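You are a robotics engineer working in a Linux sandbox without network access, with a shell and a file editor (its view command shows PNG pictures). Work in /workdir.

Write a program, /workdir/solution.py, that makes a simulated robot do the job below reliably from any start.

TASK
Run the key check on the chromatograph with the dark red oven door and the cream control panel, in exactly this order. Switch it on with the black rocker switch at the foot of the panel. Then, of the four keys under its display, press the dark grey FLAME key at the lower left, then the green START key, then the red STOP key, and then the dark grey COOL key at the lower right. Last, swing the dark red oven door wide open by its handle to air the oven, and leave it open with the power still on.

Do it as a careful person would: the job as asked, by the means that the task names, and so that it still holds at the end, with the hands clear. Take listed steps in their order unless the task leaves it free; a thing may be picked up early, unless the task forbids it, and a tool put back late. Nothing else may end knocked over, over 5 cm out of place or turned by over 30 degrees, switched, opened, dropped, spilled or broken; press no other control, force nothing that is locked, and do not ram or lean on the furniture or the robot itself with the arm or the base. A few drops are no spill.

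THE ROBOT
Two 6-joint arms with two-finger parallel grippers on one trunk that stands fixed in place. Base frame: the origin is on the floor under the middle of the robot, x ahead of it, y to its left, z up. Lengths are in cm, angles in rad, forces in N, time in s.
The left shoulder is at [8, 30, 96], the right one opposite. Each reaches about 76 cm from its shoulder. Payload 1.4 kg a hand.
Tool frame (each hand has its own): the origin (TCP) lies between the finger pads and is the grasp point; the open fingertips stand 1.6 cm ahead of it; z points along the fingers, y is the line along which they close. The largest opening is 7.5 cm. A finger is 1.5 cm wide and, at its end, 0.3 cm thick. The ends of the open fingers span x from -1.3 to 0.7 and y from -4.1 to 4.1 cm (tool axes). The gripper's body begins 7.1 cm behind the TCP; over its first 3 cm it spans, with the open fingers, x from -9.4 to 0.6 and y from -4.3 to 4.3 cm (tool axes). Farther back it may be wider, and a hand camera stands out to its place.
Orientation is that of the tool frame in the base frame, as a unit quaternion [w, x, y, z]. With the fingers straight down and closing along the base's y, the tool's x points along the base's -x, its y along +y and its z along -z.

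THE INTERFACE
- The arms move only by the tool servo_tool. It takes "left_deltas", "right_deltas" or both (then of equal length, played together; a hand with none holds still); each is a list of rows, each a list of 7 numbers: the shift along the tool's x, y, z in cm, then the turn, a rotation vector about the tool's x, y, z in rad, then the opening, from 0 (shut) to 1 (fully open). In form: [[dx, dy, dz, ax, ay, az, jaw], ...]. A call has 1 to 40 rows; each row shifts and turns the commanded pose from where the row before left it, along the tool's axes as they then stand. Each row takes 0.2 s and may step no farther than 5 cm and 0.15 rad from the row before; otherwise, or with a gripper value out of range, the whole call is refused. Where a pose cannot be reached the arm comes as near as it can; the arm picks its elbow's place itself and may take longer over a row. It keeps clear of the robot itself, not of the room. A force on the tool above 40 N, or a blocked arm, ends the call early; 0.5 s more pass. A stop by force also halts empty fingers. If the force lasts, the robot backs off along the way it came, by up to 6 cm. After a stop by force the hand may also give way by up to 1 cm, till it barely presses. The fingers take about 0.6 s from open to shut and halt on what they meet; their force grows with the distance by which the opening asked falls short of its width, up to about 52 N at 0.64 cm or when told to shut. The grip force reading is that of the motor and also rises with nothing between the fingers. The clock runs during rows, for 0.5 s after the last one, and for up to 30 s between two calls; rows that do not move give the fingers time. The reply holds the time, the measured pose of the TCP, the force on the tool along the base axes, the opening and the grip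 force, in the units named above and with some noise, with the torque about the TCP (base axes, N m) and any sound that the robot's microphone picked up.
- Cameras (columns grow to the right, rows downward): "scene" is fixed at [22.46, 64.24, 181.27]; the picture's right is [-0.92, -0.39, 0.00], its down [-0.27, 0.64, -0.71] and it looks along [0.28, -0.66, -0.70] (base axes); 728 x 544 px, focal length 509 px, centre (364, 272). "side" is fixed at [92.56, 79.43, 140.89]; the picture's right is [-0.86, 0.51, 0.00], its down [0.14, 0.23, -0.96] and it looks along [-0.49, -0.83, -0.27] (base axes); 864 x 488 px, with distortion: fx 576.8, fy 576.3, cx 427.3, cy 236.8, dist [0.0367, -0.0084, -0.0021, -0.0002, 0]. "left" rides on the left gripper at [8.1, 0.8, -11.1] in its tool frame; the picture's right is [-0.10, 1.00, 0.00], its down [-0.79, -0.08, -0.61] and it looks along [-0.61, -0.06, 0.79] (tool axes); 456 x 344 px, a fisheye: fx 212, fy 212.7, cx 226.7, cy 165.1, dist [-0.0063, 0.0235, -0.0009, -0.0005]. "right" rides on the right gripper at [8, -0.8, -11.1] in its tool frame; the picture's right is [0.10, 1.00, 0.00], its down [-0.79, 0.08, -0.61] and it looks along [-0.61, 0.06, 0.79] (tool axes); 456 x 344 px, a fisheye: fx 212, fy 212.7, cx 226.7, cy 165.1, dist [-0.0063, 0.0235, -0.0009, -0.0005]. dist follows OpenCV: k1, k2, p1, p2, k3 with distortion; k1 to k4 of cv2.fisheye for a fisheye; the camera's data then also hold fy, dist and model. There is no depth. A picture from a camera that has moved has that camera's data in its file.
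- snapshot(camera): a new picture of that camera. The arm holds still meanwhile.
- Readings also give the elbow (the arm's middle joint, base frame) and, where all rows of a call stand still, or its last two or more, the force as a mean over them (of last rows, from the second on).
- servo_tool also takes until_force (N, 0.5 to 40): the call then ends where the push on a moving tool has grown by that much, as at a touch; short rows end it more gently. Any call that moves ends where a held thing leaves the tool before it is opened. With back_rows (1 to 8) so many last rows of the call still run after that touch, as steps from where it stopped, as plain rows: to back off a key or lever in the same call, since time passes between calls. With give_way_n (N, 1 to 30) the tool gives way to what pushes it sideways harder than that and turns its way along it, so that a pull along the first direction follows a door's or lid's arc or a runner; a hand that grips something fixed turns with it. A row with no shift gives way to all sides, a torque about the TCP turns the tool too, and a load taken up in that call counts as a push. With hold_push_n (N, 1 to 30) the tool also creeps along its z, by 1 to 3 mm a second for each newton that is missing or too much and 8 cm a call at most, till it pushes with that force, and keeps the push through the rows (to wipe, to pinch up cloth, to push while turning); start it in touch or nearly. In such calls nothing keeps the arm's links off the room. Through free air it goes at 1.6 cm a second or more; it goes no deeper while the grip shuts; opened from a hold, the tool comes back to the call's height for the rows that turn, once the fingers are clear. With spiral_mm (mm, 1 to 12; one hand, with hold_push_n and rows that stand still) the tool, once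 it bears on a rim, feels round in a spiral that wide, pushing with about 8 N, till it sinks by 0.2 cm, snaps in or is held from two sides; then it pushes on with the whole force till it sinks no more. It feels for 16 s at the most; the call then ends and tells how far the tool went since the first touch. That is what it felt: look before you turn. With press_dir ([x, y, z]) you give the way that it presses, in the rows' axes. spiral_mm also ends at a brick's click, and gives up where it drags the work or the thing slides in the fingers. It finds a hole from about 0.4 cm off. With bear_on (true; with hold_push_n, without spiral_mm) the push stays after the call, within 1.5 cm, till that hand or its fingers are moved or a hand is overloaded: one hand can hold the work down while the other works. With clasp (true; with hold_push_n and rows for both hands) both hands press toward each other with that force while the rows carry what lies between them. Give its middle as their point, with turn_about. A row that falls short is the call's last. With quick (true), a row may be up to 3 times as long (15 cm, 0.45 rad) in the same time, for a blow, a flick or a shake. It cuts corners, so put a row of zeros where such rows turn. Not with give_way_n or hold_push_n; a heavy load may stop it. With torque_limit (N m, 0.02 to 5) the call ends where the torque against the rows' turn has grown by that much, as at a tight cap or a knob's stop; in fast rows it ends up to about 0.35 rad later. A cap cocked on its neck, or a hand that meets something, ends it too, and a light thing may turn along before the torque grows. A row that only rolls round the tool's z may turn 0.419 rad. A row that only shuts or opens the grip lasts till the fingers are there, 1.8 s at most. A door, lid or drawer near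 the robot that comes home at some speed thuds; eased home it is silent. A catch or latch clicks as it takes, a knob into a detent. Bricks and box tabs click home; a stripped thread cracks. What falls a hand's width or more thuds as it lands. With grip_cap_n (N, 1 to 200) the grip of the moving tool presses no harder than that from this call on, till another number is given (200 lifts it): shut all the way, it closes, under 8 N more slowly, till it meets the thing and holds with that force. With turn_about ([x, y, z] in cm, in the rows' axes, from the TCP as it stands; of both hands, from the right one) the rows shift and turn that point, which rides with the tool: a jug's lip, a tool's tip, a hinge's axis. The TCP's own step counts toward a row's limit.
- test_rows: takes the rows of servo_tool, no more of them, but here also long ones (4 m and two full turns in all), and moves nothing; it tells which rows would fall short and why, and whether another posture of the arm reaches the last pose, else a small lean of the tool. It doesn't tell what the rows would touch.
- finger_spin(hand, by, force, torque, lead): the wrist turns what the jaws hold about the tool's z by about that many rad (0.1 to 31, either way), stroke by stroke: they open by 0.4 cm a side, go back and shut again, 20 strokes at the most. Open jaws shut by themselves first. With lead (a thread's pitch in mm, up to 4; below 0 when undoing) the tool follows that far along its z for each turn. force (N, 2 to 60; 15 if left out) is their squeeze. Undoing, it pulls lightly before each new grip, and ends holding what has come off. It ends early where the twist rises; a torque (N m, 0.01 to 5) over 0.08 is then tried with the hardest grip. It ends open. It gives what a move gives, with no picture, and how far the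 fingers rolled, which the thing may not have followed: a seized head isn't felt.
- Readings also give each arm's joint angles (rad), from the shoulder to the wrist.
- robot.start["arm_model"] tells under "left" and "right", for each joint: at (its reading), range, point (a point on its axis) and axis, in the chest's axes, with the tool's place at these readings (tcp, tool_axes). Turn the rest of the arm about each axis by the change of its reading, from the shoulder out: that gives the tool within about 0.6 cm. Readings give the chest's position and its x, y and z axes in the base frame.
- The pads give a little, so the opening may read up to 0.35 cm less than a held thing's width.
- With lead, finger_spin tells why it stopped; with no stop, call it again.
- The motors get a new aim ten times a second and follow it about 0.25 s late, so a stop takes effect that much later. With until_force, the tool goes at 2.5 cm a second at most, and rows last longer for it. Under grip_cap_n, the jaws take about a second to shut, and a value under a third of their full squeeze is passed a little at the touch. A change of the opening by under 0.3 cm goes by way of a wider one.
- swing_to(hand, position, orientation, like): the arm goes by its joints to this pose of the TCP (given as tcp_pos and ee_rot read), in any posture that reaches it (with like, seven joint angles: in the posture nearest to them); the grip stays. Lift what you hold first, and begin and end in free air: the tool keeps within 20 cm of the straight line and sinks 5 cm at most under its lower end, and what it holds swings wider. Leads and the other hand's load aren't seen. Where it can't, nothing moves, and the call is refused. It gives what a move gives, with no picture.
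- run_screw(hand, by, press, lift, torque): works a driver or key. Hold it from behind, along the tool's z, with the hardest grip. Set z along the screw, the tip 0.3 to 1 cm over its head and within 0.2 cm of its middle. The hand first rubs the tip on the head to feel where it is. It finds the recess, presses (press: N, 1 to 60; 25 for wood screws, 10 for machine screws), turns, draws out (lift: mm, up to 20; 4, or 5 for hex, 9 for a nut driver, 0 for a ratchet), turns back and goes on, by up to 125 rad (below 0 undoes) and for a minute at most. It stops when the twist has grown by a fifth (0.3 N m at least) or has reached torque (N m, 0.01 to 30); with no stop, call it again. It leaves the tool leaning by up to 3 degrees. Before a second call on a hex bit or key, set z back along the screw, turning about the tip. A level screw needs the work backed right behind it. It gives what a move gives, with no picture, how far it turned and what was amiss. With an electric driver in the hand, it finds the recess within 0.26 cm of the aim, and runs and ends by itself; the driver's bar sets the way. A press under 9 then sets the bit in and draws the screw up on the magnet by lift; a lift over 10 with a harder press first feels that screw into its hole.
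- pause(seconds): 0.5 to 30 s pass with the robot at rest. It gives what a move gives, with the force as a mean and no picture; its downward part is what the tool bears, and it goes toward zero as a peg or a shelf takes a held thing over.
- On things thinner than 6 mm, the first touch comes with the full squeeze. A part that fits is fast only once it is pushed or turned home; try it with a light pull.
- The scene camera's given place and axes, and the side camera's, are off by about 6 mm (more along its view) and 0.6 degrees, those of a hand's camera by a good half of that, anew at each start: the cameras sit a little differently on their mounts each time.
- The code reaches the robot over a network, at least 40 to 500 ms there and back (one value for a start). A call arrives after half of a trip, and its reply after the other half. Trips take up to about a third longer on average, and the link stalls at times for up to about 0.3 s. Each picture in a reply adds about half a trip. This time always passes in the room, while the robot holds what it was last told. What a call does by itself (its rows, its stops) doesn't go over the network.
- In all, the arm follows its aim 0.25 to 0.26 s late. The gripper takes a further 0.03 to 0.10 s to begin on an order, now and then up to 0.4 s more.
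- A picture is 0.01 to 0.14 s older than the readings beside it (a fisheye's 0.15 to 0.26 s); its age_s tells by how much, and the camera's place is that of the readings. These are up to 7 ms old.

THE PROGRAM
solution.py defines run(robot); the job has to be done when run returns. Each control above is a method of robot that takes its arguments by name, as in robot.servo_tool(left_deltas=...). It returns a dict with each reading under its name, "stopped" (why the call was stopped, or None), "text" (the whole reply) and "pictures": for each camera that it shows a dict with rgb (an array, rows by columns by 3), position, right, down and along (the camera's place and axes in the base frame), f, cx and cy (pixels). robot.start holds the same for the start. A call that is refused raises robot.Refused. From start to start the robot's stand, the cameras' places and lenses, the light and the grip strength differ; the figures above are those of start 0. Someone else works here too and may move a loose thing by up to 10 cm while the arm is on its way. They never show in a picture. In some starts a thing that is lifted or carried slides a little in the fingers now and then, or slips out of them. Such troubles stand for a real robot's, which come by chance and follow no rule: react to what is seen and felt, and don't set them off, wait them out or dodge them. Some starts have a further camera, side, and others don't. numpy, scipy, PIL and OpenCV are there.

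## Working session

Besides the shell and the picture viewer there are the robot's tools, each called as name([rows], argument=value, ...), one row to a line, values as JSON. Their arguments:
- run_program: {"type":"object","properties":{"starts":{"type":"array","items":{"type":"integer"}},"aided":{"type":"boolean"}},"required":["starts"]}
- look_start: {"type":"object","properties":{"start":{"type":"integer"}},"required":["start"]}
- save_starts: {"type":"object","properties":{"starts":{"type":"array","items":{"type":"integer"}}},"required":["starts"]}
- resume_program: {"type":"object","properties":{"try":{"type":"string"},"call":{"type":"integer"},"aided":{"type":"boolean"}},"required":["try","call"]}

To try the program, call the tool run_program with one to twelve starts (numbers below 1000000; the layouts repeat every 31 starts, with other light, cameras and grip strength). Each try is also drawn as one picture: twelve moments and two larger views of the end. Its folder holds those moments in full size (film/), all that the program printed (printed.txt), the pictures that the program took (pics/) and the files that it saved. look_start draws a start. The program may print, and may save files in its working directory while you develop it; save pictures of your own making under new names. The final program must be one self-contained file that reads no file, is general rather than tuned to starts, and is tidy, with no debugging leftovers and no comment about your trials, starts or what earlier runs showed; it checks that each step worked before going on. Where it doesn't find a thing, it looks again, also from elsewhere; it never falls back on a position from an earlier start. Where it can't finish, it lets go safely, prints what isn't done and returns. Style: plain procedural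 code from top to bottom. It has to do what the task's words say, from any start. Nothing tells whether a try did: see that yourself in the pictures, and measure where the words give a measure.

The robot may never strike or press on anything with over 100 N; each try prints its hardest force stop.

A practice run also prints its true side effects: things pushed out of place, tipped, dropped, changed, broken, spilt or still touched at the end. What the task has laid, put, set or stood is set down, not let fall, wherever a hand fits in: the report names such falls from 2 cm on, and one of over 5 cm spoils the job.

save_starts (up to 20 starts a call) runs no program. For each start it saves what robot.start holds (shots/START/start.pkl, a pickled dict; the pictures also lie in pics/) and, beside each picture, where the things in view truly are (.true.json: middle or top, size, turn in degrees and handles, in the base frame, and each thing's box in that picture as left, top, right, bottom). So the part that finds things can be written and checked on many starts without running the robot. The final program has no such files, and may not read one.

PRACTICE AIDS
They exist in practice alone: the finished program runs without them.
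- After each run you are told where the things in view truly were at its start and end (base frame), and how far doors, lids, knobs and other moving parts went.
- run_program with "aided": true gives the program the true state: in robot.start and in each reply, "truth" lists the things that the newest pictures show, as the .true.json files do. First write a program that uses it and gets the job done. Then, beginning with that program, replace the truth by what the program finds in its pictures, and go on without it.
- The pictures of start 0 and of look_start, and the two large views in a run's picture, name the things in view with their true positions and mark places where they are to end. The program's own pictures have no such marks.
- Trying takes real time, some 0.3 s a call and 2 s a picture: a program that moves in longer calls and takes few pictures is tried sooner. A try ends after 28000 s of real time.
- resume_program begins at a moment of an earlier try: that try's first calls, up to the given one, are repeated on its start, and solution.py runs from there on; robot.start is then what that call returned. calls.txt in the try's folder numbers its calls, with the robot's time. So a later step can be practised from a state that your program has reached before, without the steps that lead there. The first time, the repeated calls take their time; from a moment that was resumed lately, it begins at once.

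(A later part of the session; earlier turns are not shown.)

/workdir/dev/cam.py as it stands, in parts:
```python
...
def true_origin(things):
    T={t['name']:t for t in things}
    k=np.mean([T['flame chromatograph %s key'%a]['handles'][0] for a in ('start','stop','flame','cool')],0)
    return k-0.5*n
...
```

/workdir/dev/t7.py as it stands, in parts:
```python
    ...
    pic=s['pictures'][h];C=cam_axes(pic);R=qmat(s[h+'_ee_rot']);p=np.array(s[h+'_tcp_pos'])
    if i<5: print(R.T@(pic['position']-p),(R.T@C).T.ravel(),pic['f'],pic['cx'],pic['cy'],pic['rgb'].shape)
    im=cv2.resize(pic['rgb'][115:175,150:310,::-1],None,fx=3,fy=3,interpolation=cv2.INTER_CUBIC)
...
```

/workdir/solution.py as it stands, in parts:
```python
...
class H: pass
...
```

View /tmp/a.png

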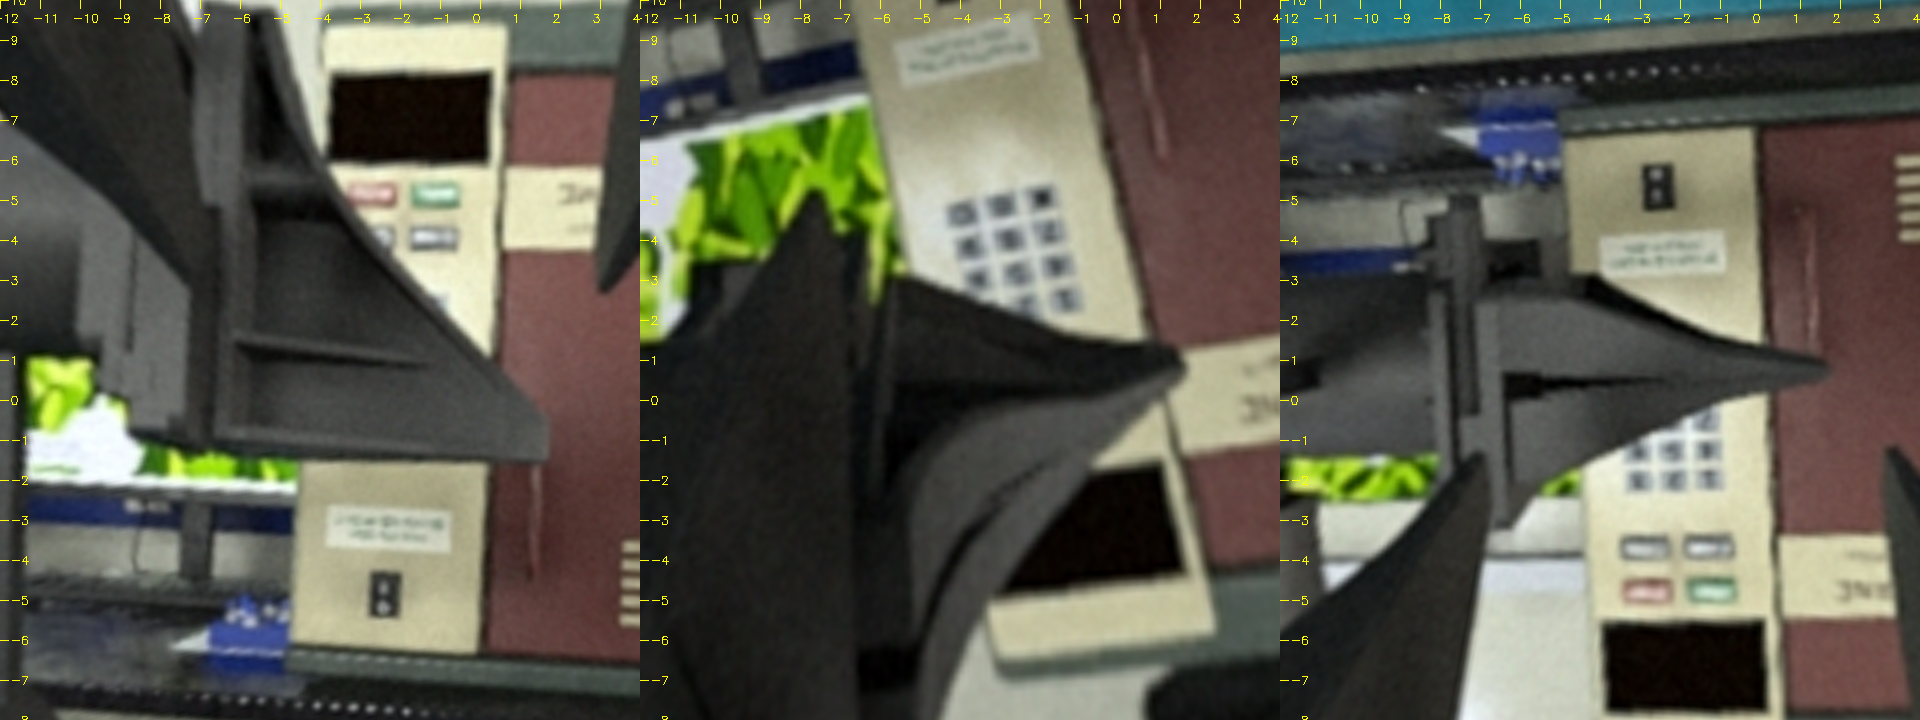

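```bash
cd /workdir/dev; cat > p1_model.py <<'E'
"""Key check on the chromatograph: power on, FLAME, START, STOP, COOL, oven door wide open.

A fixed camera gives the instrument's place. Every touch is then aimed with the hand's own
camera, by fitting a drawing of the instrument's front to the picture.
Lengths are in cm. A pose is a pair (rotation matrix, position).
"""
import cv2
import numpy as np
from scipy.optimize import least_squares, minimize
from scipy.spatial.transform import Rotation

# ---------------------------------------------------------------- the instrument's front
# Front frame: origin on the panel amid the four keys, x to the right, y up, z out of it.

CREAM, RED, GREY, BLACK = (176, 173, 143), (76, 41, 39), (70, 72, 74), (14, 10, 8)
KEYS = {"FLAME": (-2.2, -1.5, 0.5), "START": (-2.2, 1.5, 0.5),
        "STOP": (2.2, 1.5, 0.5), "COOL": (2.2, -1.5, 0.5)}
ROCKER_ON = (0.0, -25.1, 0.95)
HANDLE = np.array([-9.55, -18.4, 2.55])
HINGE = np.array([-47.8, -18.4, -0.2])
UP = np.array([0.0, 0.0, 1.0])

# A patch is (left, right, bottom, top, height, colour, its sides that show as sharp edges).
DOOR = [(-47.8, -6.8, -29.5, 9.8, 0, RED, "lbt"),
        (-47.8, -6.8, -2.0, 3.55, 0, CREAM, "lbt")]
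DOOR += [(-43.85, -15.8, y - 0.34, y + 0.34, 0.3, CREAM, sides)
         for y, sides in zip(-21.85 - 1.17 * np.arange(5), ("lrt", "lr", "lr", "lr", "lrb"))]
PANEL = [(-6.3, 6.3, -29.4, 13.9, 0, CREAM, "lbt"),
         (-5.75, 5.75, 3.63, 10.4, 0, BLACK, "lrbt"),
         (-4.23, 4.23, -22.8, -19.98, 0, (215, 216, 200), "lrbt"),
         (-1.05, 1.05, -27.4, -24.33, 0.33, (32, 31, 28), "lrbt")]
PANEL += [(x - 1.68, x + 1.68, y - 0.77, y + 0.77, z, colour, "lrbt")
          for (x, y, z), colour in zip(KEYS.values(), (GREY, (60, 120, 80), (135, 60, 58), GREY))]
PANEL += [(x - 1.0, x + 1.0, y - 0.74, y + 0.74, 0, (135, 140, 150), "lrbt")
          for x in (-2.4, 0, 2.4) for y in (-6, -8, -10, -12)]
FRONT = [(-48.2, 6.4, -31.2, 15.5, 0, (58, 68, 62), "")] + DOOR + PANEL


class GiveUp(Exception):
    """A step cannot be finished."""


# ---------------------------------------------------------------- geometry

def turn(vector):
    return Rotation.from_rotvec(vector).as_matrix()


def turn_vector(matrix):
    return Rotation.from_matrix(matrix).as_rotvec()


def place(pose, points):
    return np.asarray(points, float) @ pose[0].T + pose[1]


def chain(a, b):
    return a[0] @ b[0], a[0] @ b[1] + a[1]


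def inverse(pose):
    return pose[0].T, -pose[0].T @ pose[1]


def upright(heading, position):
    """Pose of a front that one faces when looking along this heading."""
    c, s = np.cos(heading), np.sin(heading)
    return np.array([[s, 0, -c], [-c, 0, -s], [0, 1, 0]]), np.asarray(position, float)


def heading_of(direction):
    return np.arctan2(direction[1], direction[0])


def swung(angle):
    """Pose of the door in the front frame when it is open by this many degrees."""
    rotation = turn([0, -np.radians(angle), 0])
    return rotation, HINGE - rotation @ HINGE


# ---------------------------------------------------------------- pictures

def camera_pose(pic):
    axes = np.array([pic["right"], pic["down"], pic["along"]], float).T
    return Rotation.from_matrix(axes).as_matrix(), np.array(pic["position"], float)


def pixels(pic, points):
    """Where points, given in the camera's frame, lie in its picture."""
    x, y, z = np.moveaxis(points, -1, 0)
    k = pic.get("dist")
    if pic.get("model") == "fisheye":
        r = np.hypot(x, y) + 1e-9
        t = np.arctan2(r, z)
        scale = t * np.polyval([k[3], k[2], k[1], k[0], 1], np.minimum(t * t, 3)) / r
        a, b = x * scale, y * scale
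    else:
        a, b = x / np.maximum(z, 0.1), y / np.maximum(z, 0.1)
        if k is not None:
            r2 = np.minimum(a * a + b * b, 2)
            scale = np.polyval([k[4], k[1], k[0], 1], r2)
            a, b = (a * scale + 2 * k[2] * a * b + k[3] * (r2 + 2 * a * a),
                    b * scale + 2 * k[3] * a * b + k[2] * (r2 + 2 * b * b))
    return np.stack([pic["f"] * a + pic["cx"], pic.get("fy", pic["f"]) * b + pic["cy"]], -1) - 0.5


def sample(image, at):
    flat = np.clip(at, -1e4, 1e4).astype(np.float32).reshape(at.shape[0], -1, 2)
    return cv2.remap(image, flat, None, cv2.INTER_LINEAR).reshape(at.shape[:-1] + image.shape[2:])


def prepared(pic):
    """The picture with a smoothed copy and a mask of the pixels that can be used."""
    height, width = pic["rgb"].shape[:2]
    usable = np.zeros((height, width), np.float32)
    usable[2:-2, 2:-2] = 1
    if pic.get("model") == "fisheye":
        rows, columns = np.mgrid[:height, :width]
        usable[np.hypot(columns - pic["cx"], rows - pic["cy"]) > 1.05 * pic["f"]] = 0
    smooth = cv2.GaussianBlur(pic["rgb"].astype(np.float32), (0, 0), 0.7)
    return dict(pic, smooth=smooth, usable=usable)


def mesh(left, right, bottom, top, step, height=0.0):
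    x, y = np.meshgrid(np.arange(left + step / 2, right, step), np.arange(bottom + step / 2, top, step))
    return np.dstack([x, y, np.full(x.shape, height)])


def flattened(pic, pose, points):
    """Colours at points of a thing that has this pose in the camera's frame, and which are seen."""
    at = pixels(pic, place(pose, points))
    return sample(pic["smooth"], at), sample(pic["usable"], at) > 0.99


# ---------------------------------------------------------------- fitting the drawing

def paint(patches, points):
    colours = np.full(points.shape[:-1] + (3,), 25, np.float32)
    x, y = points[..., 0], points[..., 1]
    for left, right, bottom, top, _, colour, _ in patches:
        colours[(x >= left) & (x < right) & (y >= bottom) & (y < top)] = colour
    return colours


def outline(patches):
    """Points on the patches' edges, their outward directions and the colour step across them."""
    points, outward = [], []
    for left, right, bottom, top, height, _, sides in patches:
        for side in sides:
            a, b, direction = {"l": ((left, bottom), (left, top), (-1, 0, 0)),
                               "r": ((right, bottom), (right, top), (1, 0, 0)),
                               "b": ((left, bottom), (right, bottom), (0, -1, 0)),
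                               "t": ((left, top), (right, top), (0, 1, 0))}[side]
            length = np.linalg.norm(np.subtract(a, b))
            count = max(1, round(length / (0.6 if length < 12 else 1.3)))
            points += [(*p, height) for p in np.linspace(a, b, count + 2)[1:-1]]
            outward += [direction] * count
    points, outward = np.array(points), np.array(outward, float)
    step = paint(patches, points + 0.1 * outward) - paint(patches, points - 0.1 * outward)
    return points, outward, step


def find_edges(pic, edges, pose, reach):
    """Seek each edge point within reach pixels. Gives the points found, where, and across what."""
    points, outward, step = edges
    points = points.copy()
    points[((inverse(pose)[1] - points) * outward).sum(1) > 0, 2] = 0  # a raised part shows its foot
    at = pixels(pic, place(pose, points))
    along = pixels(pic, place(pose, points + 0.1 * np.cross(outward, UP))) - at
    along /= np.linalg.norm(along, axis=1, keepdims=True) + 1e-9
    across = along[:, ::-1] * [1, -1]
    spread = ((pixels(pic, place(pose, points + 0.1 * outward)) - at) * across).sum(1)
    across *= np.sign(spread)[:, None]
    offsets = np.arange(-reach - 1, reach + 1.1, 0.5)
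    lines = at[:, None] + offsets[:, None] * across[:, None]
    strips = lines[:, :, None] + np.array([-1, 0, 1])[:, None] * along[:, None, None]
    seen = (sample(pic["usable"], strips).min((1, 2)) > 0.99) & (abs(spread) > 0.1)
    profile = sample(pic["smooth"], strips).mean(2)
    size = np.linalg.norm(step, axis=1, keepdims=True) + 1e-6
    slope = ((profile[:, 2:] - profile[:, :-2]) * (step / size)[:, None]).sum(2)
    before, mid, after, offsets = slope[:, :-2], slope[:, 1:-1], slope[:, 2:], offsets[2:-2]
    peak = (mid >= before) & (mid > after) & (mid > 2 + 0.03 * size)
    merit = peak * np.minimum(mid, 0.4 * size + 0.05 * mid) * np.exp(-0.5 * (offsets / reach) ** 2)
    best = np.arange(len(at)), merit.argmax(1)
    shift = offsets[best[1]] + (0.25 * (before - after) / np.minimum(before - 2 * mid + after, -1e-6))[best]
    found = seen & peak[best]
    return points[found], (at + shift[:, None] * across)[found], across[found], seen.sum()


def fit_edges(pic, edges, pose, reaches):
    """Refine a pose in the camera's frame. Gives it with the share and number of edge points that fit."""
    for reach in reaches:
        points, at, across, seen = find_edges(pic, edges, pose, reach)
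        if len(points) < 30:
            return pose, 0.0, 0
        middle = points.mean(0)

        def moved(x):
            rotation = turn(x[:3] / 20) @ pose[0]
            return rotation, place(pose, middle) + x[3:] - rotation @ middle

        def misses(x):
            return np.r_[((pixels(pic, place(moved(x), points)) - at) * across).sum(1), 0.3 * x]

        result = least_squares(misses, np.zeros(6), loss="cauchy", f_scale=reach / 4, max_nfev=15)
        pose = moved(result.x)
    fitting = int((abs(result.fun[:-6]) < 1).sum())
    return pose, fitting / seen, fitting


def slopes(colours):
    """Colour slopes, levelled so that light and glare matter little."""
    image = cv2.GaussianBlur(np.log(colours + 25), (0, 0), 1.2)
    slope = np.dstack([cv2.Sobel(image, -1, 1, 0), cv2.Sobel(image, -1, 0, 1)])
    return slope / np.sqrt((slope ** 2).sum(2, keepdims=True) + 0.5)


def slide_over(pic, patches, pose, reach):
    """Guesses at a pose, best first: the drawing is slid in its plane, at a few turns and distances."""
    step, box = 0.25, np.array([-32, 8, -32, 15])
    drawing = slopes(paint(patches, mesh(*(box + reach * np.array([-1, 1, -1, 1])), step)))
    drawing = cv2.GaussianBlur(drawing, (0, 0), 1.0)
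    foot = inverse(pose)[1] * [1, 1, 0]
    guesses = []
    for roll in np.radians([-5, 0, 5]):
        for depth in (-3, -1.5, 0, 1.5, 3):
            trial = chain(pose, (turn(UP * roll), foot - turn(UP * roll) @ foot + UP * depth))
            colours, seen = flattened(pic, trial, mesh(*box, step))
            seen = cv2.erode(seen.astype(np.float32), np.ones((7, 7)))
            image = slopes(colours) * seen[..., None]
            score = sum(cv2.matchTemplate(drawing[..., k], image[..., k], cv2.TM_CCORR) for k in range(6))
            energy = cv2.matchTemplate((drawing ** 2).sum(2), seen, cv2.TM_CCORR)
            score /= np.sqrt((abs(energy) + 1) * ((image ** 2).sum() + 1))
            _, best, _, at = cv2.minMaxLoc(score)
            guesses.append((best, (trial[0], place(trial, [*(reach - step * np.array(at)), 0]))))
    return [guess for _, guess in sorted(guesses, key=lambda g: -g[0])]


def find_front(pic):
    """The front's pose in the base frame from one picture, with no prior guess; None if not seen."""
    camera = camera_pose(pic)
    to_camera = inverse(camera)
    step, box = 1.5, (-51, 9, -33, 15)
    drawing = cv2.resize(paint(FRONT, mesh(*box, step / 3)), None, fx=1 / 3, fy=1 / 3, interpolation=cv2.INTER_AREA)
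    soft = dict(pic, smooth=cv2.GaussianBlur(pic["smooth"], (0, 0), 2))
    guesses = []
    for heading in heading_of(camera[0][:, 2]) + np.radians(np.arange(-80, 81, 10)):
        for distance in 45 * 1.08 ** np.arange(21):
            plane = upright(heading, place(camera, [0, 0, distance]))
            colours, _ = flattened(soft, chain(to_camera, plane), mesh(-105, 105, -75, 75, step))
            _, best, _, at = cv2.minMaxLoc(cv2.matchTemplate(colours + 1, drawing, cv2.TM_CCOEFF_NORMED))
            origin = place(plane, [at[0] * step - 105 - box[0], at[1] * step - 75 - box[2], 0])
            guesses.append((best, np.r_[30 * heading, origin]))
    wanted = drawing - drawing.mean((0, 1))

    def unlikeness(x):
        colours, _ = flattened(soft, chain(to_camera, upright(x[0] / 30, x[1:])), mesh(*box, step))
        colours -= colours.mean((0, 1))
        return -(colours * wanted).sum() / (np.linalg.norm(colours) * np.linalg.norm(wanted) + 1)

    fits = []
    for _, x in sorted(guesses, key=lambda g: -g[0])[:4]:
        simplex = x + np.vstack([np.zeros(4), 2 * np.eye(4)])
        x = minimize(unlikeness, x, method="Nelder-Mead", options=dict(initial_simplex=simplex, xatol=0.05)).x
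        fits.append(fit_edges(pic, outline(FRONT), chain(to_camera, upright(x[0] / 30, x[1:])), (4, 3, 2, 2)))
    pose, share, count = max(fits, key=lambda fit: fit[2])
    rotation, origin = chain(camera, pose)
    if share < 0.55 or count < 180 or rotation[2, 1] < 0.98:
        return None
    return upright(heading_of(-rotation[:, 2]), origin)
E
cat > t8.py <<'E'
from p1_model import *
import pickle,json,time
from cam import true_origin
np.set_printoptions(precision=2,suppress=True,linewidth=170)
er={'scene':[],'side':[]}
for i in range(31):
    s=pickle.load(open(f'../shots/{i}/start.pkl','rb'));o=true_origin(json.load(open(f'../shots/{i}/pics/000_scene.true.json'))['things'])
    out=[]
    for c in ('scene','side'):
        t=time.time();pic=prepared(s['pictures'][c]);F=find_front(pic)
        if F is None: out.append(None);continue
        _,sh,n=fit_edges(pic,outline(FRONT),chain(inverse(camera_pose(pic)),F),(3,2,2))
        e=np.r_[F[1]-o,np.degrees(heading_of(-F[0][:,2]))+45];er[c].append(e);out.append((str(e),round(float(sh),2),n,round(time.time()-t,1)))
    print(i,*out)
for c in er: print(c,len(er[c]),np.mean(er[c],0),np.std(er[c],0))
E
python3 t8.py
```

```text
0 ('[ 0.4   1.77 -0.06 -0.26]', 0.93, 541, 2.1) ('[ 0.6   0.16 -0.3  -0.19]', 0.82, 472, 2.3)
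1 ('[ 0.37 -0.39 -0.11 -0.02]', 0.92, 538, 2.0) ('[-1.17  0.24 -0.14 -0.77]', 0.85, 493, 2.1)
2 ('[ 1.7   1.73 -0.88  0.51]', 0.91, 530, 1.9) ('[ 0.47 -0.48 -0.45  0.09]', 0.77, 448, 2.3)
3 ('[-1.23  0.57 -1.27 -0.53]', 0.9, 523, 2.3) ('[-1.39  0.07  0.02 -0.6 ]', 0.85, 492, 2.2)
4 ('[-0.29  1.33  0.57  0.15]', 0.93, 544, 2.2) ('[-0.13  0.17 -0.14 -0.36]', 0.79, 461, 2.3)
5 ('[ 0.11  1.   -0.46  0.05]', 0.97, 563, 3.1) ('[-0.22  0.57  0.45 -0.39]', 0.77, 449, 2.5)
6 ('[ 0.76 -0.   -1.46  0.03]', 0.92, 534, 2.6) ('[-0.09  0.23 -0.19 -0.26]', 0.77, 446, 2.7)
7 ('[ 0.58  0.1  -0.02  0.26]', 0.93, 542, 2.3) ('[-0.82  0.12 -1.18 -0.51]', 0.79, 462, 2.9)
8 ('[ 0.35  0.21 -1.    0.17]', 0.9, 525, 2.3) ('[-0.57 -0.44 -0.35 -0.73]', 0.74, 430, 2.4)
9 ('[-0.72  1.02  1.08  0.  ]', 0.94, 547, 2.3) ('[-0.3  -0.06  0.37 -0.41]', 0.8, 460, 2.5)
10 ('[-0.64 -0.48  0.36 -0.54]', 0.94, 549, 2.2) None
11 ('[ 0.08  0.26  1.11 -0.02]', 0.95, 551, 2.6) None
12 ('[-0.05  1.48 -0.55  0.3 ]', 0.91, 529, 2.7) ('[ 0.4  -0.57  0.75 -0.1 ]', 0.84, 487, 2.3)
13 ('[ 0.7  -0.59 -0.07 -0.  ]', 0.96, 558, 2.6) ('[ 0.16  0.04 -0.43 -0.41]', 0.84, 487, 2.5)
14 ('[1.36 2.47 1.49 0.05]', 0.95, 553, 2.6) ('[-0.26  0.24 -0.2  -0.61]', 0.81, 470, 2.6)
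15 ('[0.46 0.37 1.27 0.59]', 0.96, 561, 2.4) ('[ 0.77  0.46 -0.26  0.02]', 0.82, 477, 2.5)
16 ('[ 0.41 -0.35 -1.38  0.06]', 0.87, 507, 2.3) ('[ 0.03  0.   -0.3  -0.14]', 0.85, 496, 2.5)
17 ('[ 0.26  1.12 -0.95 -0.37]', 0.93, 540, 2.4) ('[ 0.16 -0.42 -0.56 -0.12]', 0.84, 491, 2.7)
18 ('[-0.57 -0.25  2.45 -0.21]', 0.92, 533, 2.9) None
19 ('[-0.62  2.28 -1.16 -0.38]', 0.94, 547, 2.1) ('[-0.22 -0.32 -0.35 -0.36]', 0.84, 488, 2.3)
20 ('[ 0.36 -0.07 -0.15 -0.11]', 0.94, 548, 2.0) None
21 ('[-0.43  0.66  1.52 -0.08]', 0.94, 547, 2.4) ('[-0.1   0.23  0.42 -0.4 ]', 0.84, 487, 2.4)
22 ('[ 1.36  0.55  1.14 -0.02]', 0.93, 544, 2.2) ('[-0.74  0.41 -0.32 -0.61]', 0.82, 480, 2.7)
23 ('[-1.19  0.54  1.45 -0.31]', 0.94, 549, 2.8) ('[ 0.26  1.14 -1.16 -0.08]', 0.91, 530, 2.4)
24 ('[ 0.31  0.28  1.12 -0.36]', 0.91, 527, 2.4) ('[ 1.08  0.59  0.79 -0.05]', 0.73, 424, 2.7)
25 ('[-0.18 -0.84  0.3  -0.3 ]', 0.91, 528, 2.4) ('[-0.44 -0.72 -0.38 -0.46]', 0.83, 485, 2.9)
26 ('[ 0.6  -0.51  1.96  0.29]', 0.93, 543, 2.3) ('[-0.17  0.62 -0.18 -0.47]', 0.84, 475, 3.1)
27 ('[-0.86 -0.04 -0.72 -0.17]', 0.95, 550, 2.9) ('[-0.31 -0.17 -1.06 -0.35]', 0.87, 505, 2.6)
28 ('[ 0.06  0.82 -0.59 -0.58]', 0.94, 547, 2.2) ('[ 0.17 -0.23 -0.42 -0.32]', 0.85, 494, 3.3)
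29 ('[ 0.89 -0.54  0.67 -0.01]', 0.94, 546, 3.1) ('[ 0.48  0.21  0.05 -0.19]', 0.86, 503, 2.8)
30 ('[0.66 0.32 1.19 0.29]', 0.95, 552, 2.7) None
scene 31 [ 0.16  0.48  0.22 -0.05] [0.71 0.85 1.06 0.29]
side 26 [-0.09  0.08 -0.21 -0.34] [0.56 0.42 0.49 0.22]
```

```bash
cd /workdir/dev; cat > p2_arm.py <<'E'


# ---------------------------------------------------------------- the arms

def new_hand(robot, name):
    """All that is known of one arm: its joints, its last readings and how far off these are."""
    start = robot.start
    model = start["arm_model"][name]
    chest = np.array(start["chest axes"], float).T, np.array(start["chest position"], float)
    used = np.linalg.norm(model["axis"], axis=1) > 0.5
    axes = np.array(model["axis"], float)[used] @ chest[0].T
    tool = Rotation.from_matrix(np.array(model["tool_axes"]).T).as_matrix(), np.array(model["tcp"])
    return dict(robot=robot, name=name, reply=start, jaw=1.0, used=used,
                at=np.array(model["at"])[used], limits=np.array(model["range"])[used],
                points=place(chest, model["point"])[used], tool=chain(chest, tool),
                axes=axes / np.linalg.norm(axes, axis=1, keepdims=True),
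                tilt=np.eye(3), offset=np.zeros(3), mount=np.zeros(3))


def reading(hand, what):
    return np.array(hand["reply"][hand["name"] + "_" + what], float)


def joints(hand):
    return reading(hand, "joint angles")[hand["used"]]


def read_pose(hand):
    return Rotation.from_quat(np.roll(reading(hand, "ee_rot"), -1)).as_matrix(), reading(hand, "tcp_pos")


def as_seen(hand, pose):
    """Where the tool is, going by its camera, when the motors read this pose."""
    return hand["tilt"] @ pose[0], pose[1] + hand["offset"]


def tool_pose(hand):
    return as_seen(hand, read_pose(hand))


def forward(hand, angles):
    """The tool's pose at these joint angles, with each joint's place and axis."""
    pose, points, axes = (np.eye(3), np.zeros(3)), [], []
    for point, axis, rotation in zip(hand["points"], hand["axes"],
                                     turn(hand["axes"] * (angles - hand["at"])[:, None])):
        points.append(place(pose, point))
        axes.append(pose[0] @ axis)
        pose = chain(pose, (rotation, point - rotation @ point))
    return as_seen(hand, chain(pose, hand["tool"])), np.array(points) + hand["offset"], np.array(axes)


def solve(hand, pose):
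    """Joint angles for a pose, clear of their ends and with the elbow bent; None if there are none."""
    low, high = (hand["limits"] + [0.08, -0.08]).T
    low[2] = 0.45
    angles = hand["at"] * [0, 1, 1, 0, 1, 0]
    for _ in range(80):
        (rotation, position), points, axes = forward(hand, angles)
        miss = np.r_[pose[1] - position, 20 * turn_vector(pose[0] @ rotation.T)]
        if np.linalg.norm(miss) < 0.05:
            return angles
        jacobian = np.vstack([np.cross(axes, position - points).T, 20 * axes.T])
        change = np.linalg.solve(jacobian.T @ jacobian + np.eye(6), jacobian.T @ miss)
        angles = np.clip(angles + change * min(1, 0.4 / abs(change).max()), low, high)
    return None


def pointing(heading, dip=0.0):
    """Tool axes with the fingers along a heading (rad), dipped (degrees), closing level, camera below."""
    return turn(UP * heading) @ turn([0, np.radians(90 + dip), 0]) @ turn(UP * 0)


def play(hand, rows, **options):
    """Run rows of (shift, turn). Tells whether all of them ran."""
    rows = [[*map(float, row), float(hand["jaw"])] for row in rows]
    for first in range(0, len(rows), 40):
        hand["reply"] = hand["robot"].servo_tool(**{hand["name"] + "_deltas": rows[first:first + 40]}, **options)
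        if hand["reply"]["stopped"] or "out of reach" in hand["reply"]["text"]:
            return False
    return True


def move(hand, poses, step=3.0, rest=1, **options):
    """Go through these poses in straight lines, step cm a row."""
    rotation, position = tool_pose(hand)
    rows = []
    for goal in poses:
        spin = turn_vector(rotation.T @ goal[0])
        count = int(max(np.linalg.norm(goal[1] - position) / step, np.linalg.norm(spin) / 0.13)) + 1
        for _ in range(count):
            rows.append(np.r_[rotation.T @ (goal[1] - position), spin] / count)
            rotation = rotation @ turn(spin / count)
        position = goal[1]
    return play(hand, rows + [np.zeros(6)] * rest, **options)


def by_joints(hand, postures):
    """Poses along straight lines in joint angles, from where the arm is through these postures."""
    poses, last = [], joints(hand)
    for posture in postures:
        count = int(abs(posture - last).max() / 0.08) + 2
        poses += [forward(hand, angles)[0] for angles in np.linspace(last, posture, count)[1:]]
        last = posture
    return poses


# ---------------------------------------------------------------- looking with a hand

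def hand_picture(hand):
    """A picture from the hand's camera with the gripper masked out, and that camera's pose on the tool."""
    pic = prepared(hand["robot"].snapshot(camera=hand["name"])["pictures"][hand["name"]])
    rotation, position = chain(inverse(read_pose(hand)), camera_pose(pic))
    pic["on_tool"] = rotation, position + hand["mount"]
    gap = reading(hand, "gripper_width") / 2
    solids = [[(x, side * (gap + y), z) for x, y, z in
               ((1.2, -0.6, 2.0), (1.2, 0.8, 2.0), (1.2, -0.6, -6.5), (1.2, 3.3, -6.5),
                (-9, -0.6, -6), (-5, 3.3, -6))] for side in (-1, 1)]
    solids.append([(x, y, z) for x in (1, -10) for y in (-6, 6) for z in (-6.5, -14)])
    for solid in solids:
        hull = cv2.convexHull(pixels(pic, place(inverse(pic["on_tool"]), solid)).astype(np.int32))
        cv2.fillConvexPoly(pic["usable"], hull, 0)
    return pic


def fit_picture(pic, patches, guess, search):
    """Pose of the patches in the camera's frame, sought near a guess; None if they do not fit."""
    edges = outline(patches)
    fits = [fit_edges(pic, edges, guess, (6, 4, 3, 2, 2))]
    if search or fits[0][1] < 0.7:
        fits += [fit_edges(pic, edges, start, (8, 6, 4, 3, 2, 2))
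                 for start in slide_over(pic, patches, guess, 8)[:5]]
    pose, share, count = max(fits, key=lambda fit: fit[1] * fit[2])
    pic["quality"] = share, count
    if share < 0.55 or count < 60 or np.linalg.norm(turn_vector(pose[0] @ guess[0].T)) > 0.25:
        return None
    return pose


def look(hand, patches, pose, search=False):
    """Correct the hand's readings by a look at patches of known pose. Gives the picture, or None."""
    pic = hand_picture(hand)
    guess = chain(inverse(chain(tool_pose(hand), pic["on_tool"])), pose)
    pic["pose"] = fit_picture(pic, patches, guess, search)
    if pic["pose"] is None:
        return None
    rotation, position = chain(chain(pose, inverse(pic["pose"])), inverse(pic["on_tool"]))
    hand["tilt"], hand["offset"] = rotation @ read_pose(hand)[0].T, position - read_pose(hand)[1]
    return pic
E
sed -i 's/ @ turn(UP \* 0)//' p2_arm.py
cat > e4.py <<'E'
import pickle
np.set_printoptions(precision=2,suppress=True,linewidth=170)
TIP=np.array([0.05,0,1.6])
def tr(r): return {t['name'].split()[2]:t['now'] for t in r.get('truth',[]) if 'flame chrom' in t['name']}
def extra(r): return [l for l in r['text'].split('\n') if not l.startswith(('left','right_','chest','time','right joints'))]
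def run(robot):
    front=find_front(prepared(robot.start['pictures']['scene']));H=new_hand(robot,'right');N=[0]
    hd=heading_of(-front[0][:,2]);n=front[0][:,2]
    def at(pt,off,R): return R,place(front,pt)+n*off-R@TIP
    def lk(tag,pt=None,search=False):
        pic=look(H,FRONT,front,search);tp=place(inverse(front),place(tool_pose(H),TIP))
        print(tag,'q',pic and np.array(pic['quality']),'tip',tp-(pt or 0),'off',H['offset'],np.degrees(turn_vector(H['tilt'])),'F',reading(H,'contact_force')@front[0],joints(H),H['reply']['stopped'],tr(H['reply']),extra(H['reply']))
        if pic: pickle.dump(dict({k:v for k,v in pic.items() if k not in('smooth','usable')},tag=tag,reply=H['reply']),open('v%02d.pkl'%N[0],'wb'));N[0]+=1
    R=pointing(hd+np.radians(22),10)
    q=solve(H,at((0,-14,0),12,R));q0=joints(H);qa=q0.copy();qa[1]=-0.1;qa[2]=1.8;qa[0]=0.3
    move(H,by_joints(H,[qa,q]),step=4);lk('view',search=True)
    H['jaw']=0
    for name,pt,dip in [('rocker',ROCKER_ON,15)]+[(k,v,0) for k,v in KEYS.items()]:
        R=pointing(hd+np.radians(22),dip)
        for off in (5,2.7,1.2):
            move(H,[at(pt,off,R)],step=3 if off==5 else 1);lk(f'{name} {off}',pt)
        d=tool_pose(H)[0].T@-n
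        play(H,[np.r_[d*0.25,0,0,0]]*11,until_force=10);lk(name+' pressed',pt)
        play(H,[np.r_[-d*1.5,0,0,0]]*3+[np.zeros(6)]);lk(name+' back',pt)
        move(H,[at((0,7,0),6,pointing(hd+np.radians(22),0))]);lk(name+' display')
        robot.snapshot(camera='scene')
E
cat p1_model.py p2_arm.py e4.py > ../solution.py; python3 -c "
exec(open('../solution.py').read())
print(pointing(0).round(2))"
```

```text
[[ 0.  0.  1.]
 [ 0.  1.  0.]
 [-1.  0.  0.]]
```

run_program(starts=[8], aided=true)

```text
start 8: the program ran to its end; ended at 97 s after 67 calls; force stops 0; side effects: none; picture: runs/007_start8/film.png
truly, at the start (base frame, cm): flame chromatograph power switch middle [66.8, -21.6, 94.2], turned to -0.0 degrees (shut 0.0, open 20.0); flame chromatograph flame key middle [68.4, -20.2, 118.7], slid to -0.0 (shut 0.0, open 0.2); flame chromatograph start key middle [68.4, -20.2, 121.7], slid to -0.0 (shut 0.0, open 0.2); flame chromatograph stop key middle [65.3, -23.3, 121.7], slid to -0.0 (shut 0.0, open 0.2); flame chromatograph cool key middle [65.3, -23.3, 118.7], slid to -0.0 (shut 0.0, open 0.2); flame chromatograph oven door middle [87.6, -3.8, 110.6], turned to 0.0 degrees (shut 0.0, open 105.0); autosampler vial middle [67.0, -41.4, 89.7], turned -135.0 degrees; autosampler vial middle [66.8, -44.5, 89.7], turned -135.0 degrees; vial rack middle [70.0, -43.1, 88.5], turned -138.0 degrees; autosampler vial middle [71.6, -43.2, 89.7], turned -135.0 degrees; autosampler vial middle [71.4, -46.3, 89.7], turned -135.0 degrees; bench paper middle [71.9, -47.6, 87.5], its own corners [[69.7, -36.1, 87.5], [60.8, -44.2, 87.6], [74.1, -59.0, 87.5], [83.1, -51.0, 87.5]], 100% lying open; spares upper drawer middle [79.8, -31.9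, 73.4], slid to 0.0 (shut 0.0, open 36.0)
truly, at the end (base frame, cm): flame chromatograph power switch middle [66.8, -21.6, 94.4], turned to 20.0 degrees (shut 0.0, open 20.0); flame chromatograph flame key middle [68.4, -20.2, 118.7], slid to -0.0 (shut 0.0, open 0.2); flame chromatograph start key middle [68.4, -20.2, 121.7], slid to -0.0 (shut 0.0, open 0.2); flame chromatograph stop key middle [65.3, -23.3, 121.7], slid to -0.0 (shut 0.0, open 0.2); flame chromatograph cool key middle [65.3, -23.3, 118.7], slid to -0.0 (shut 0.0, open 0.2); flame chromatograph oven door middle [87.6, -3.8, 110.6], turned to 0.0 degrees (shut 0.0, open 105.0); autosampler vial middle [95.4, -22.0, 141.1], turned -135.0 degrees; autosampler vial middle [97.0, -20.4, 141.1], turned -135.0 degrees; autosampler vial middle [67.0, -41.4, 89.7], turned -135.0 degrees
truly, parts that move: flame chromatograph power switch turns from 0 (shut) to 20 (open) degrees: -0 at the start, -0 to 20 on the way, 20 at the end; flame chromatograph flame key slides from 0 (shut) to 2 (open) mm: -0 at the start, -0 to -0 on the way, -0 at the end; flame chromatograph start key slides from 0 (shut) to 2 (open) mm: -0 at the start, -0 to -0 on the way, -0 at the end; flame chromatograph stop key slides from 0 (shut) to 2 (open) mm: -0 at the start, -0 to -0 on the way, -0 at the end; flame chromatograph cool key slides from 0 (shut) to 2 (open) mm: -0 at the start, -0 to -0 on the way, -0 at the end; flame chromatograph oven door turns from 0 (shut) to 105 (open) degrees: 0 at the start, 0 to 0 on the way, 0 at the end; spares upper drawer slides from 0 (shut) to 360 (open) mm: 0 at the start, 0 to 0 on the way, 0 at the end; spares lower drawer slides from 0 (shut) to 360 (open) mm: 0 at the start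, 0 to 0 on the way, 0 at the end
ven': 0.0} ["stopped in row 3 (right hand): the force on the tool changed by as much as was asked; the commanded pose now lies on the row's line, as far along as the tool got"]
STOP back q [  0.77 220.  ] tip [ 0.16 -0.28  4.86] off [-1.48  0.03  1.28] [ 2.4  -3.84 -1.07] F [-4.59  2.6  -2.21] [ 0.4   0.4   1.23  0.03  2.35 -0.02] None {'power': 20.0, 'flame': -0.0, 'start': -0.0, 'stop': -0.0, 'cool': -0.0, 'oven': 0.0} []
STOP display q [  0.77 165.  ] tip [0.02 7.55 5.98] off [-1.61 -0.07  1.65] [ 3.01 -4.75 -1.06] F [ 8.33 -6.9   3.7 ] [ 0.44  0.64  0.61  0.38  2.39 -0.02] None {'power': 20.0, 'flame': -0.0, 'start': -0.0, 'stop': -0.0, 'cool': -0.0, 'oven': 0.0} []
COOL 5 q [  0.77 211.  ] tip [ 0.22 -2.62  5.69] off [-1.45  0.29  0.84] [ 2.11 -3.78 -0.77] F [ 2.19 -4.    1.49] [ 0.41  0.37  1.43 -0.11  2.36 -0.02] None {'power': 20.0, 'flame': -0.0, 'start': -0.0, 'stop': -0.0, 'cool': -0.0, 'oven': 0.0} []
COOL 2.7 q [  0.79 213.  ] tip [0.38 2.7  2.98] off [-1.7   0.2   1.26] [ 2.18 -4.2  -0.88] F [ 9.11 -4.9   5.33] [ 0.36  0.41  1.26 -0.07  2.31 -0.01] None {'power': 20.0, 'flame': -0.0, 'start': -0.0, 'stop': -0.0, 'cool': -0.0, 'oven': 0.0} []
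COOL 1.2 q [  0.71 172.  ] tip [0.17 0.6  1.16] off [-1.61  0.18  1.23] [ 1.86 -4.45 -0.54] F [-1.91  3.   -0.36] [ 0.33  0.45  1.26 -0.08  2.28 -0.02] None {'power': 20.0, 'flame': -0.0, 'start': -0.0, 'stop': -0.0, 'cool': -0.0, 'oven': 0.0} []
COOL pressed q [  0.68 163.  ] tip [ 0.07 -0.05  0.66] off [-1.48  0.04  1.24] [ 1.76 -4.24 -0.35] F [-0.28 -0.3   0.14] [ 0.32  0.46  1.26 -0.08  2.28 -0.02] stopped in row 3 (right hand): the force on the tool changed by as much as was asked; the commanded pose now lies on the row's line, as far along as the tool got {'power': 20.0, 'flame': -0.0, 'start': -0.0, 'stop': -0.0, 'cool': -0.0, 'oven': 0.0} ["stopped in row 3 (right hand): the force on the tool changed by as much as was asked; the commanded pose now lies on the row's line, as far along as the tool got"]
COOL back q [  0.77 223.  ] tip [-0.15 -0.27  4.88] off [-1.43  0.03  1.2 ] [ 2.29 -4.18 -1.02] F [-5.3   1.6  -2.77] [ 0.41  0.39  1.35 -0.09  2.36 -0.02] None {'power': 20.0, 'flame': -0.0, 'start': -0.0, 'stop': -0.0, 'cool': -0.0, 'oven': 0.0} []
COOL display q [  0.74 155.  ] tip [-0.07  9.05  6.05] off [-2.1  -0.32  3.86] [ 4.06 -7.62 -0.96] F [-9.68  5.8  -3.64] [ 0.44  0.7   0.5   0.46  2.39 -0.01] None {'power': 20.0, 'flame': -0.0, 'start': -0.0, 'stop': -0.0, 'cool': -0.0, 'oven': 0.0} []
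```

```bash
cd /workdir; sed -e "s/{'power'.*//" -e 's/stopped in row/SR/' runs/007_start8/printed.txt | cut -c1-200; python3 - <<'E'
import pickle,glob,cv2,numpy as np,sys
sys.path.insert(0,'dev')
from p1_model import *
ims=[]
for f in sorted(glob.glob('runs/007_start8/v*.pkl')):
    p=pickle.load(open(f,'rb'))
    if p['tag'] in('rocker 1.2','rocker pressed','rocker back','rocker display','FLAME 1.2','FLAME back','START pressed','COOL display'):
        ims.append(cv2.putText(p['rgb'][::-1,::-1,::-1].copy(),p['tag'],(5,20),0,0.6,(0,255,255),2))
cv2.imwrite('/tmp/a.png',np.vstack([np.hstack(ims[:4]),np.hstack(ims[4:])]))
E
```

```text
view q [  0.91 377.  ] tip [  0.99 -13.07  12.76] off [-1.05  0.19  0.96] [ 2.72 -4.31 -0.74] F [ 4.81 -0.9   0.44] [ 0.56  0.38  1.65 -0.15  2.5   0.24] None 
rocker 5 q [  0.68 126.  ] tip [-0.17  0.19  5.21] off [-0.29  0.49  1.05] [ 1.35 -5.73 -0.76] F [3.25 0.4  1.  ] [ 0.42  0.63  1.65 -0.27  2.35  0.24] None 
rocker 2.7 q [ 0.6 98. ] tip [-0.14  0.27  2.64] off [-0.3   0.5   1.11] [ 1.08 -5.8  -0.83] F [ 3.04 -0.4   1.64] [ 0.36  0.66  1.57 -0.21  2.28  0.24] None 
rocker 1.2 q [ 0.57 85.  ] tip [ 0.23 -0.06  1.72] off [-0.79  0.68  1.19] [ 1.14 -5.52 -1.38] F [4.66 0.7  2.84] [ 0.33  0.68  1.54 -0.19  2.25  0.24] None 
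rocker pressed q [ 0.57 72.  ] tip [-0.26  0.05 -0.8 ] off [-0.07  0.44  1.22] [ 1.28 -5.44 -0.68] F [ 1.69 -0.2   1.  ] [ 0.3   0.72  1.48 -0.18  2.22  0.23] SR 10 (right hand): the force on the tool
rocker back q [ 0.58 97.  ] tip [-0.03 -0.31  3.46] off [-0.21  0.18  1.03] [ 1.08 -5.77 -1.02] F [-4.31 -0.9  -2.77] [ 0.38  0.65  1.59 -0.18  2.29  0.27] None 
rocker display q [  0.77 185.  ] tip [-0.46  8.88  5.39] off [-2.13 -0.33  5.69] [ 4.86 -9.46 -1.02] F [-0.85  1.   -0.14] [0.42 0.84 0.27 0.64 2.38 0.05] None 
FLAME 5 q None tip [2.11 1.99 5.66] off [-2.13 -0.33  5.69] [ 4.86 -9.46 -1.02] F [10.31 -3.8   3.42] [ 0.44  0.51  1.25 -0.07  2.39 -0.01] None 
FLAME 2.7 q [  0.75 210.  ] tip [-0.88 -6.22  3.15] off [-1.28  0.32  1.16] [ 2.49 -4.14 -0.56] F [ 6.71 -1.7   2.07] [ 0.41  0.66  1.08  0.03  2.37 -0.02] None 
FLAME 1.2 q [  0.72 183.  ] tip [-0.46 -0.26  1.08] off [-1.53  0.22  1.07] [ 1.73 -4.84 -0.74] F [ 3.88 -1.8   1.64] [ 0.37  0.68  0.91  0.07  2.32 -0.02] None 
FLAME pressed q [  0.74 185.  ] tip [-0.41  0.02  0.94] off [-1.5   0.1   1.11] [ 1.68 -4.93 -0.9 ] F [-2.83  1.7  -0.57] [ 0.37  0.68  0.9   0.07  2.32 -0.02] SR 2 (right hand): the force on the tool
FLAME back q [  0.81 250.  ] tip [-0.56 -0.7   5.05] off [-1.35  0.06  1.11] [ 2.33 -4.21 -0.99] F [-6.42  2.2  -3.63] [ 0.45  0.6   1.04  0.03  2.4  -0.01] None 
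FLAME display q [  0.71 148.  ] tip [ 0.24 10.27  6.44] off [-2.5  -0.44  4.73] [ 4.74 -9.09  0.07] F [-7.7   5.3  -2.92] [ 0.44  0.74  0.42  0.51  2.4  -0.01] None 
START 5 q [  0.81 262.  ] tip [ 0.77 -6.7   5.38] off [-1.6   0.11 -2.69] [ 0.14  0.26 -0.67] F [11.3  -6.9   3.43] [ 0.44  0.58  1.01  0.12  2.4  -0.01] None 
START 2.7 q [  0.71 158.  ] tip [0.54 5.54 3.04] off [-1.98  0.01  1.87] [ 3.28 -4.77 -1.46] F [-4.03  3.1  -1.5 ] [ 0.4   0.75  0.52  0.28  2.37 -0.01] None 
START 1.2 q [  0.74 188.  ] tip [-0.31 -1.55  1.13] off [-1.56  0.26  1.1 ] [ 1.78 -4.65 -0.79] F [ 0.28 -0.4   0.85] [ 0.36  0.7   0.8   0.16  2.31 -0.03] None 
START pressed q [  0.72 178.  ] tip [-0.17 -1.5   0.86] off [-1.5   0.11  1.08] [ 1.67 -4.82 -0.94] F [-6.43  4.9  -3.2 ] [ 0.36  0.7   0.8   0.16  2.31 -0.03] SR 2 (right hand): the force on the tool
START back q [  0.79 235.  ] tip [-0.41 -2.19  5.11] off [-1.35  0.1   1.13] [ 2.37 -4.13 -1.  ] F [-5.72  1.8  -2.92] [ 0.44  0.6   0.97  0.11  2.38 -0.03] None 
START display q [  0.77 165.  ] tip [-0.3   8.86  6.38] off [-2.06 -0.    3.26] [ 3.91 -6.96 -0.7 ] F [-7.77  4.7  -2.43] [ 0.44  0.72  0.45  0.49  2.38 -0.01] None 
STOP 5 q [  0.8 240. ] tip [ 1.1  -4.48  5.43] off [-1.69  0.19 -2.97] [ 0.27  0.44 -0.73] F [ 9.25 -5.9   2.93] [ 0.41  0.37  1.26  0.03  2.37 -0.01] None 
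STOP 2.7 q [  0.76 172.  ] tip [-0.1   4.06  2.79] off [-1.71  0.17  1.33] [ 2.58 -3.74 -0.98] F [ 4.8  -4.1   3.55] [ 0.36  0.48  1.    0.09  2.32 -0.01] None 
STOP 1.2 q [  0.76 180.  ] tip [0.12 0.07 1.09] off [-1.6   0.2   1.22] [ 2.02 -4.23 -0.78] F [-2.83  2.1  -1.14] [ 0.32  0.47  1.11  0.04  2.28 -0.03] None 
STOP pressed q [  0.74 174.  ] tip [ 0.28 -0.06  0.68] off [-1.61  0.06  1.22] [ 1.88 -4.32 -0.92] F [-0.71 -0.3   0.14] [ 0.32  0.48  1.11  0.04  2.27 -0.03] SR 3 (right hand): the force on the tool 
STOP back q [  0.77 220.  ] tip [ 0.16 -0.28  4.86] off [-1.48  0.03  1.28] [ 2.4  -3.84 -1.07] F [-4.59  2.6  -2.21] [ 0.4   0.4   1.23  0.03  2.35 -0.02] None 
STOP display q [  0.77 165.  ] tip [0.02 7.55 5.98] off [-1.61 -0.07  1.65] [ 3.01 -4.75 -1.06] F [ 8.33 -6.9   3.7 ] [ 0.44  0.64  0.61  0.38  2.39 -0.02] None 
COOL 5 q [  0.77 211.  ] tip [ 0.22 -2.62  5.69] off [-1.45  0.29  0.84] [ 2.11 -3.78 -0.77] F [ 2.19 -4.    1.49] [ 0.41  0.37  1.43 -0.11  2.36 -0.02] None 
COOL 2.7 q [  0.79 213.  ] tip [0.38 2.7  2.98] off [-1.7   0.2   1.26] [ 2.18 -4.2  -0.88] F [ 9.11 -4.9   5.33] [ 0.36  0.41  1.26 -0.07  2.31 -0.01] None 
COOL 1.2 q [  0.71 172.  ] tip [0.17 0.6  1.16] off [-1.61  0.18  1.23] [ 1.86 -4.45 -0.54] F [-1.91  3.   -0.36] [ 0.33  0.45  1.26 -0.08  2.28 -0.02] None 
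COOL pressed q [  0.68 163.  ] tip [ 0.07 -0.05  0.66] off [-1.48  0.04  1.24] [ 1.76 -4.24 -0.35] F [-0.28 -0.3   0.14] [ 0.32  0.46  1.26 -0.08  2.28 -0.02] SR 3 (right hand): the force on the tool 
COOL back q [  0.77 223.  ] tip [-0.15 -0.27  4.88] off [-1.43  0.03  1.2 ] [ 2.29 -4.18 -1.02] F [-5.3   1.6  -2.77] [ 0.41  0.39  1.35 -0.09  2.36 -0.02] None 
COOL display q [  0.74 155.  ] tip [-0.07  9.05  6.05] off [-2.1  -0.32  3.86] [ 4.06 -7.62 -0.96] F [-9.68  5.8  -3.64] [ 0.44  0.7   0.5   0.46  2.39 -0.01] None 
```

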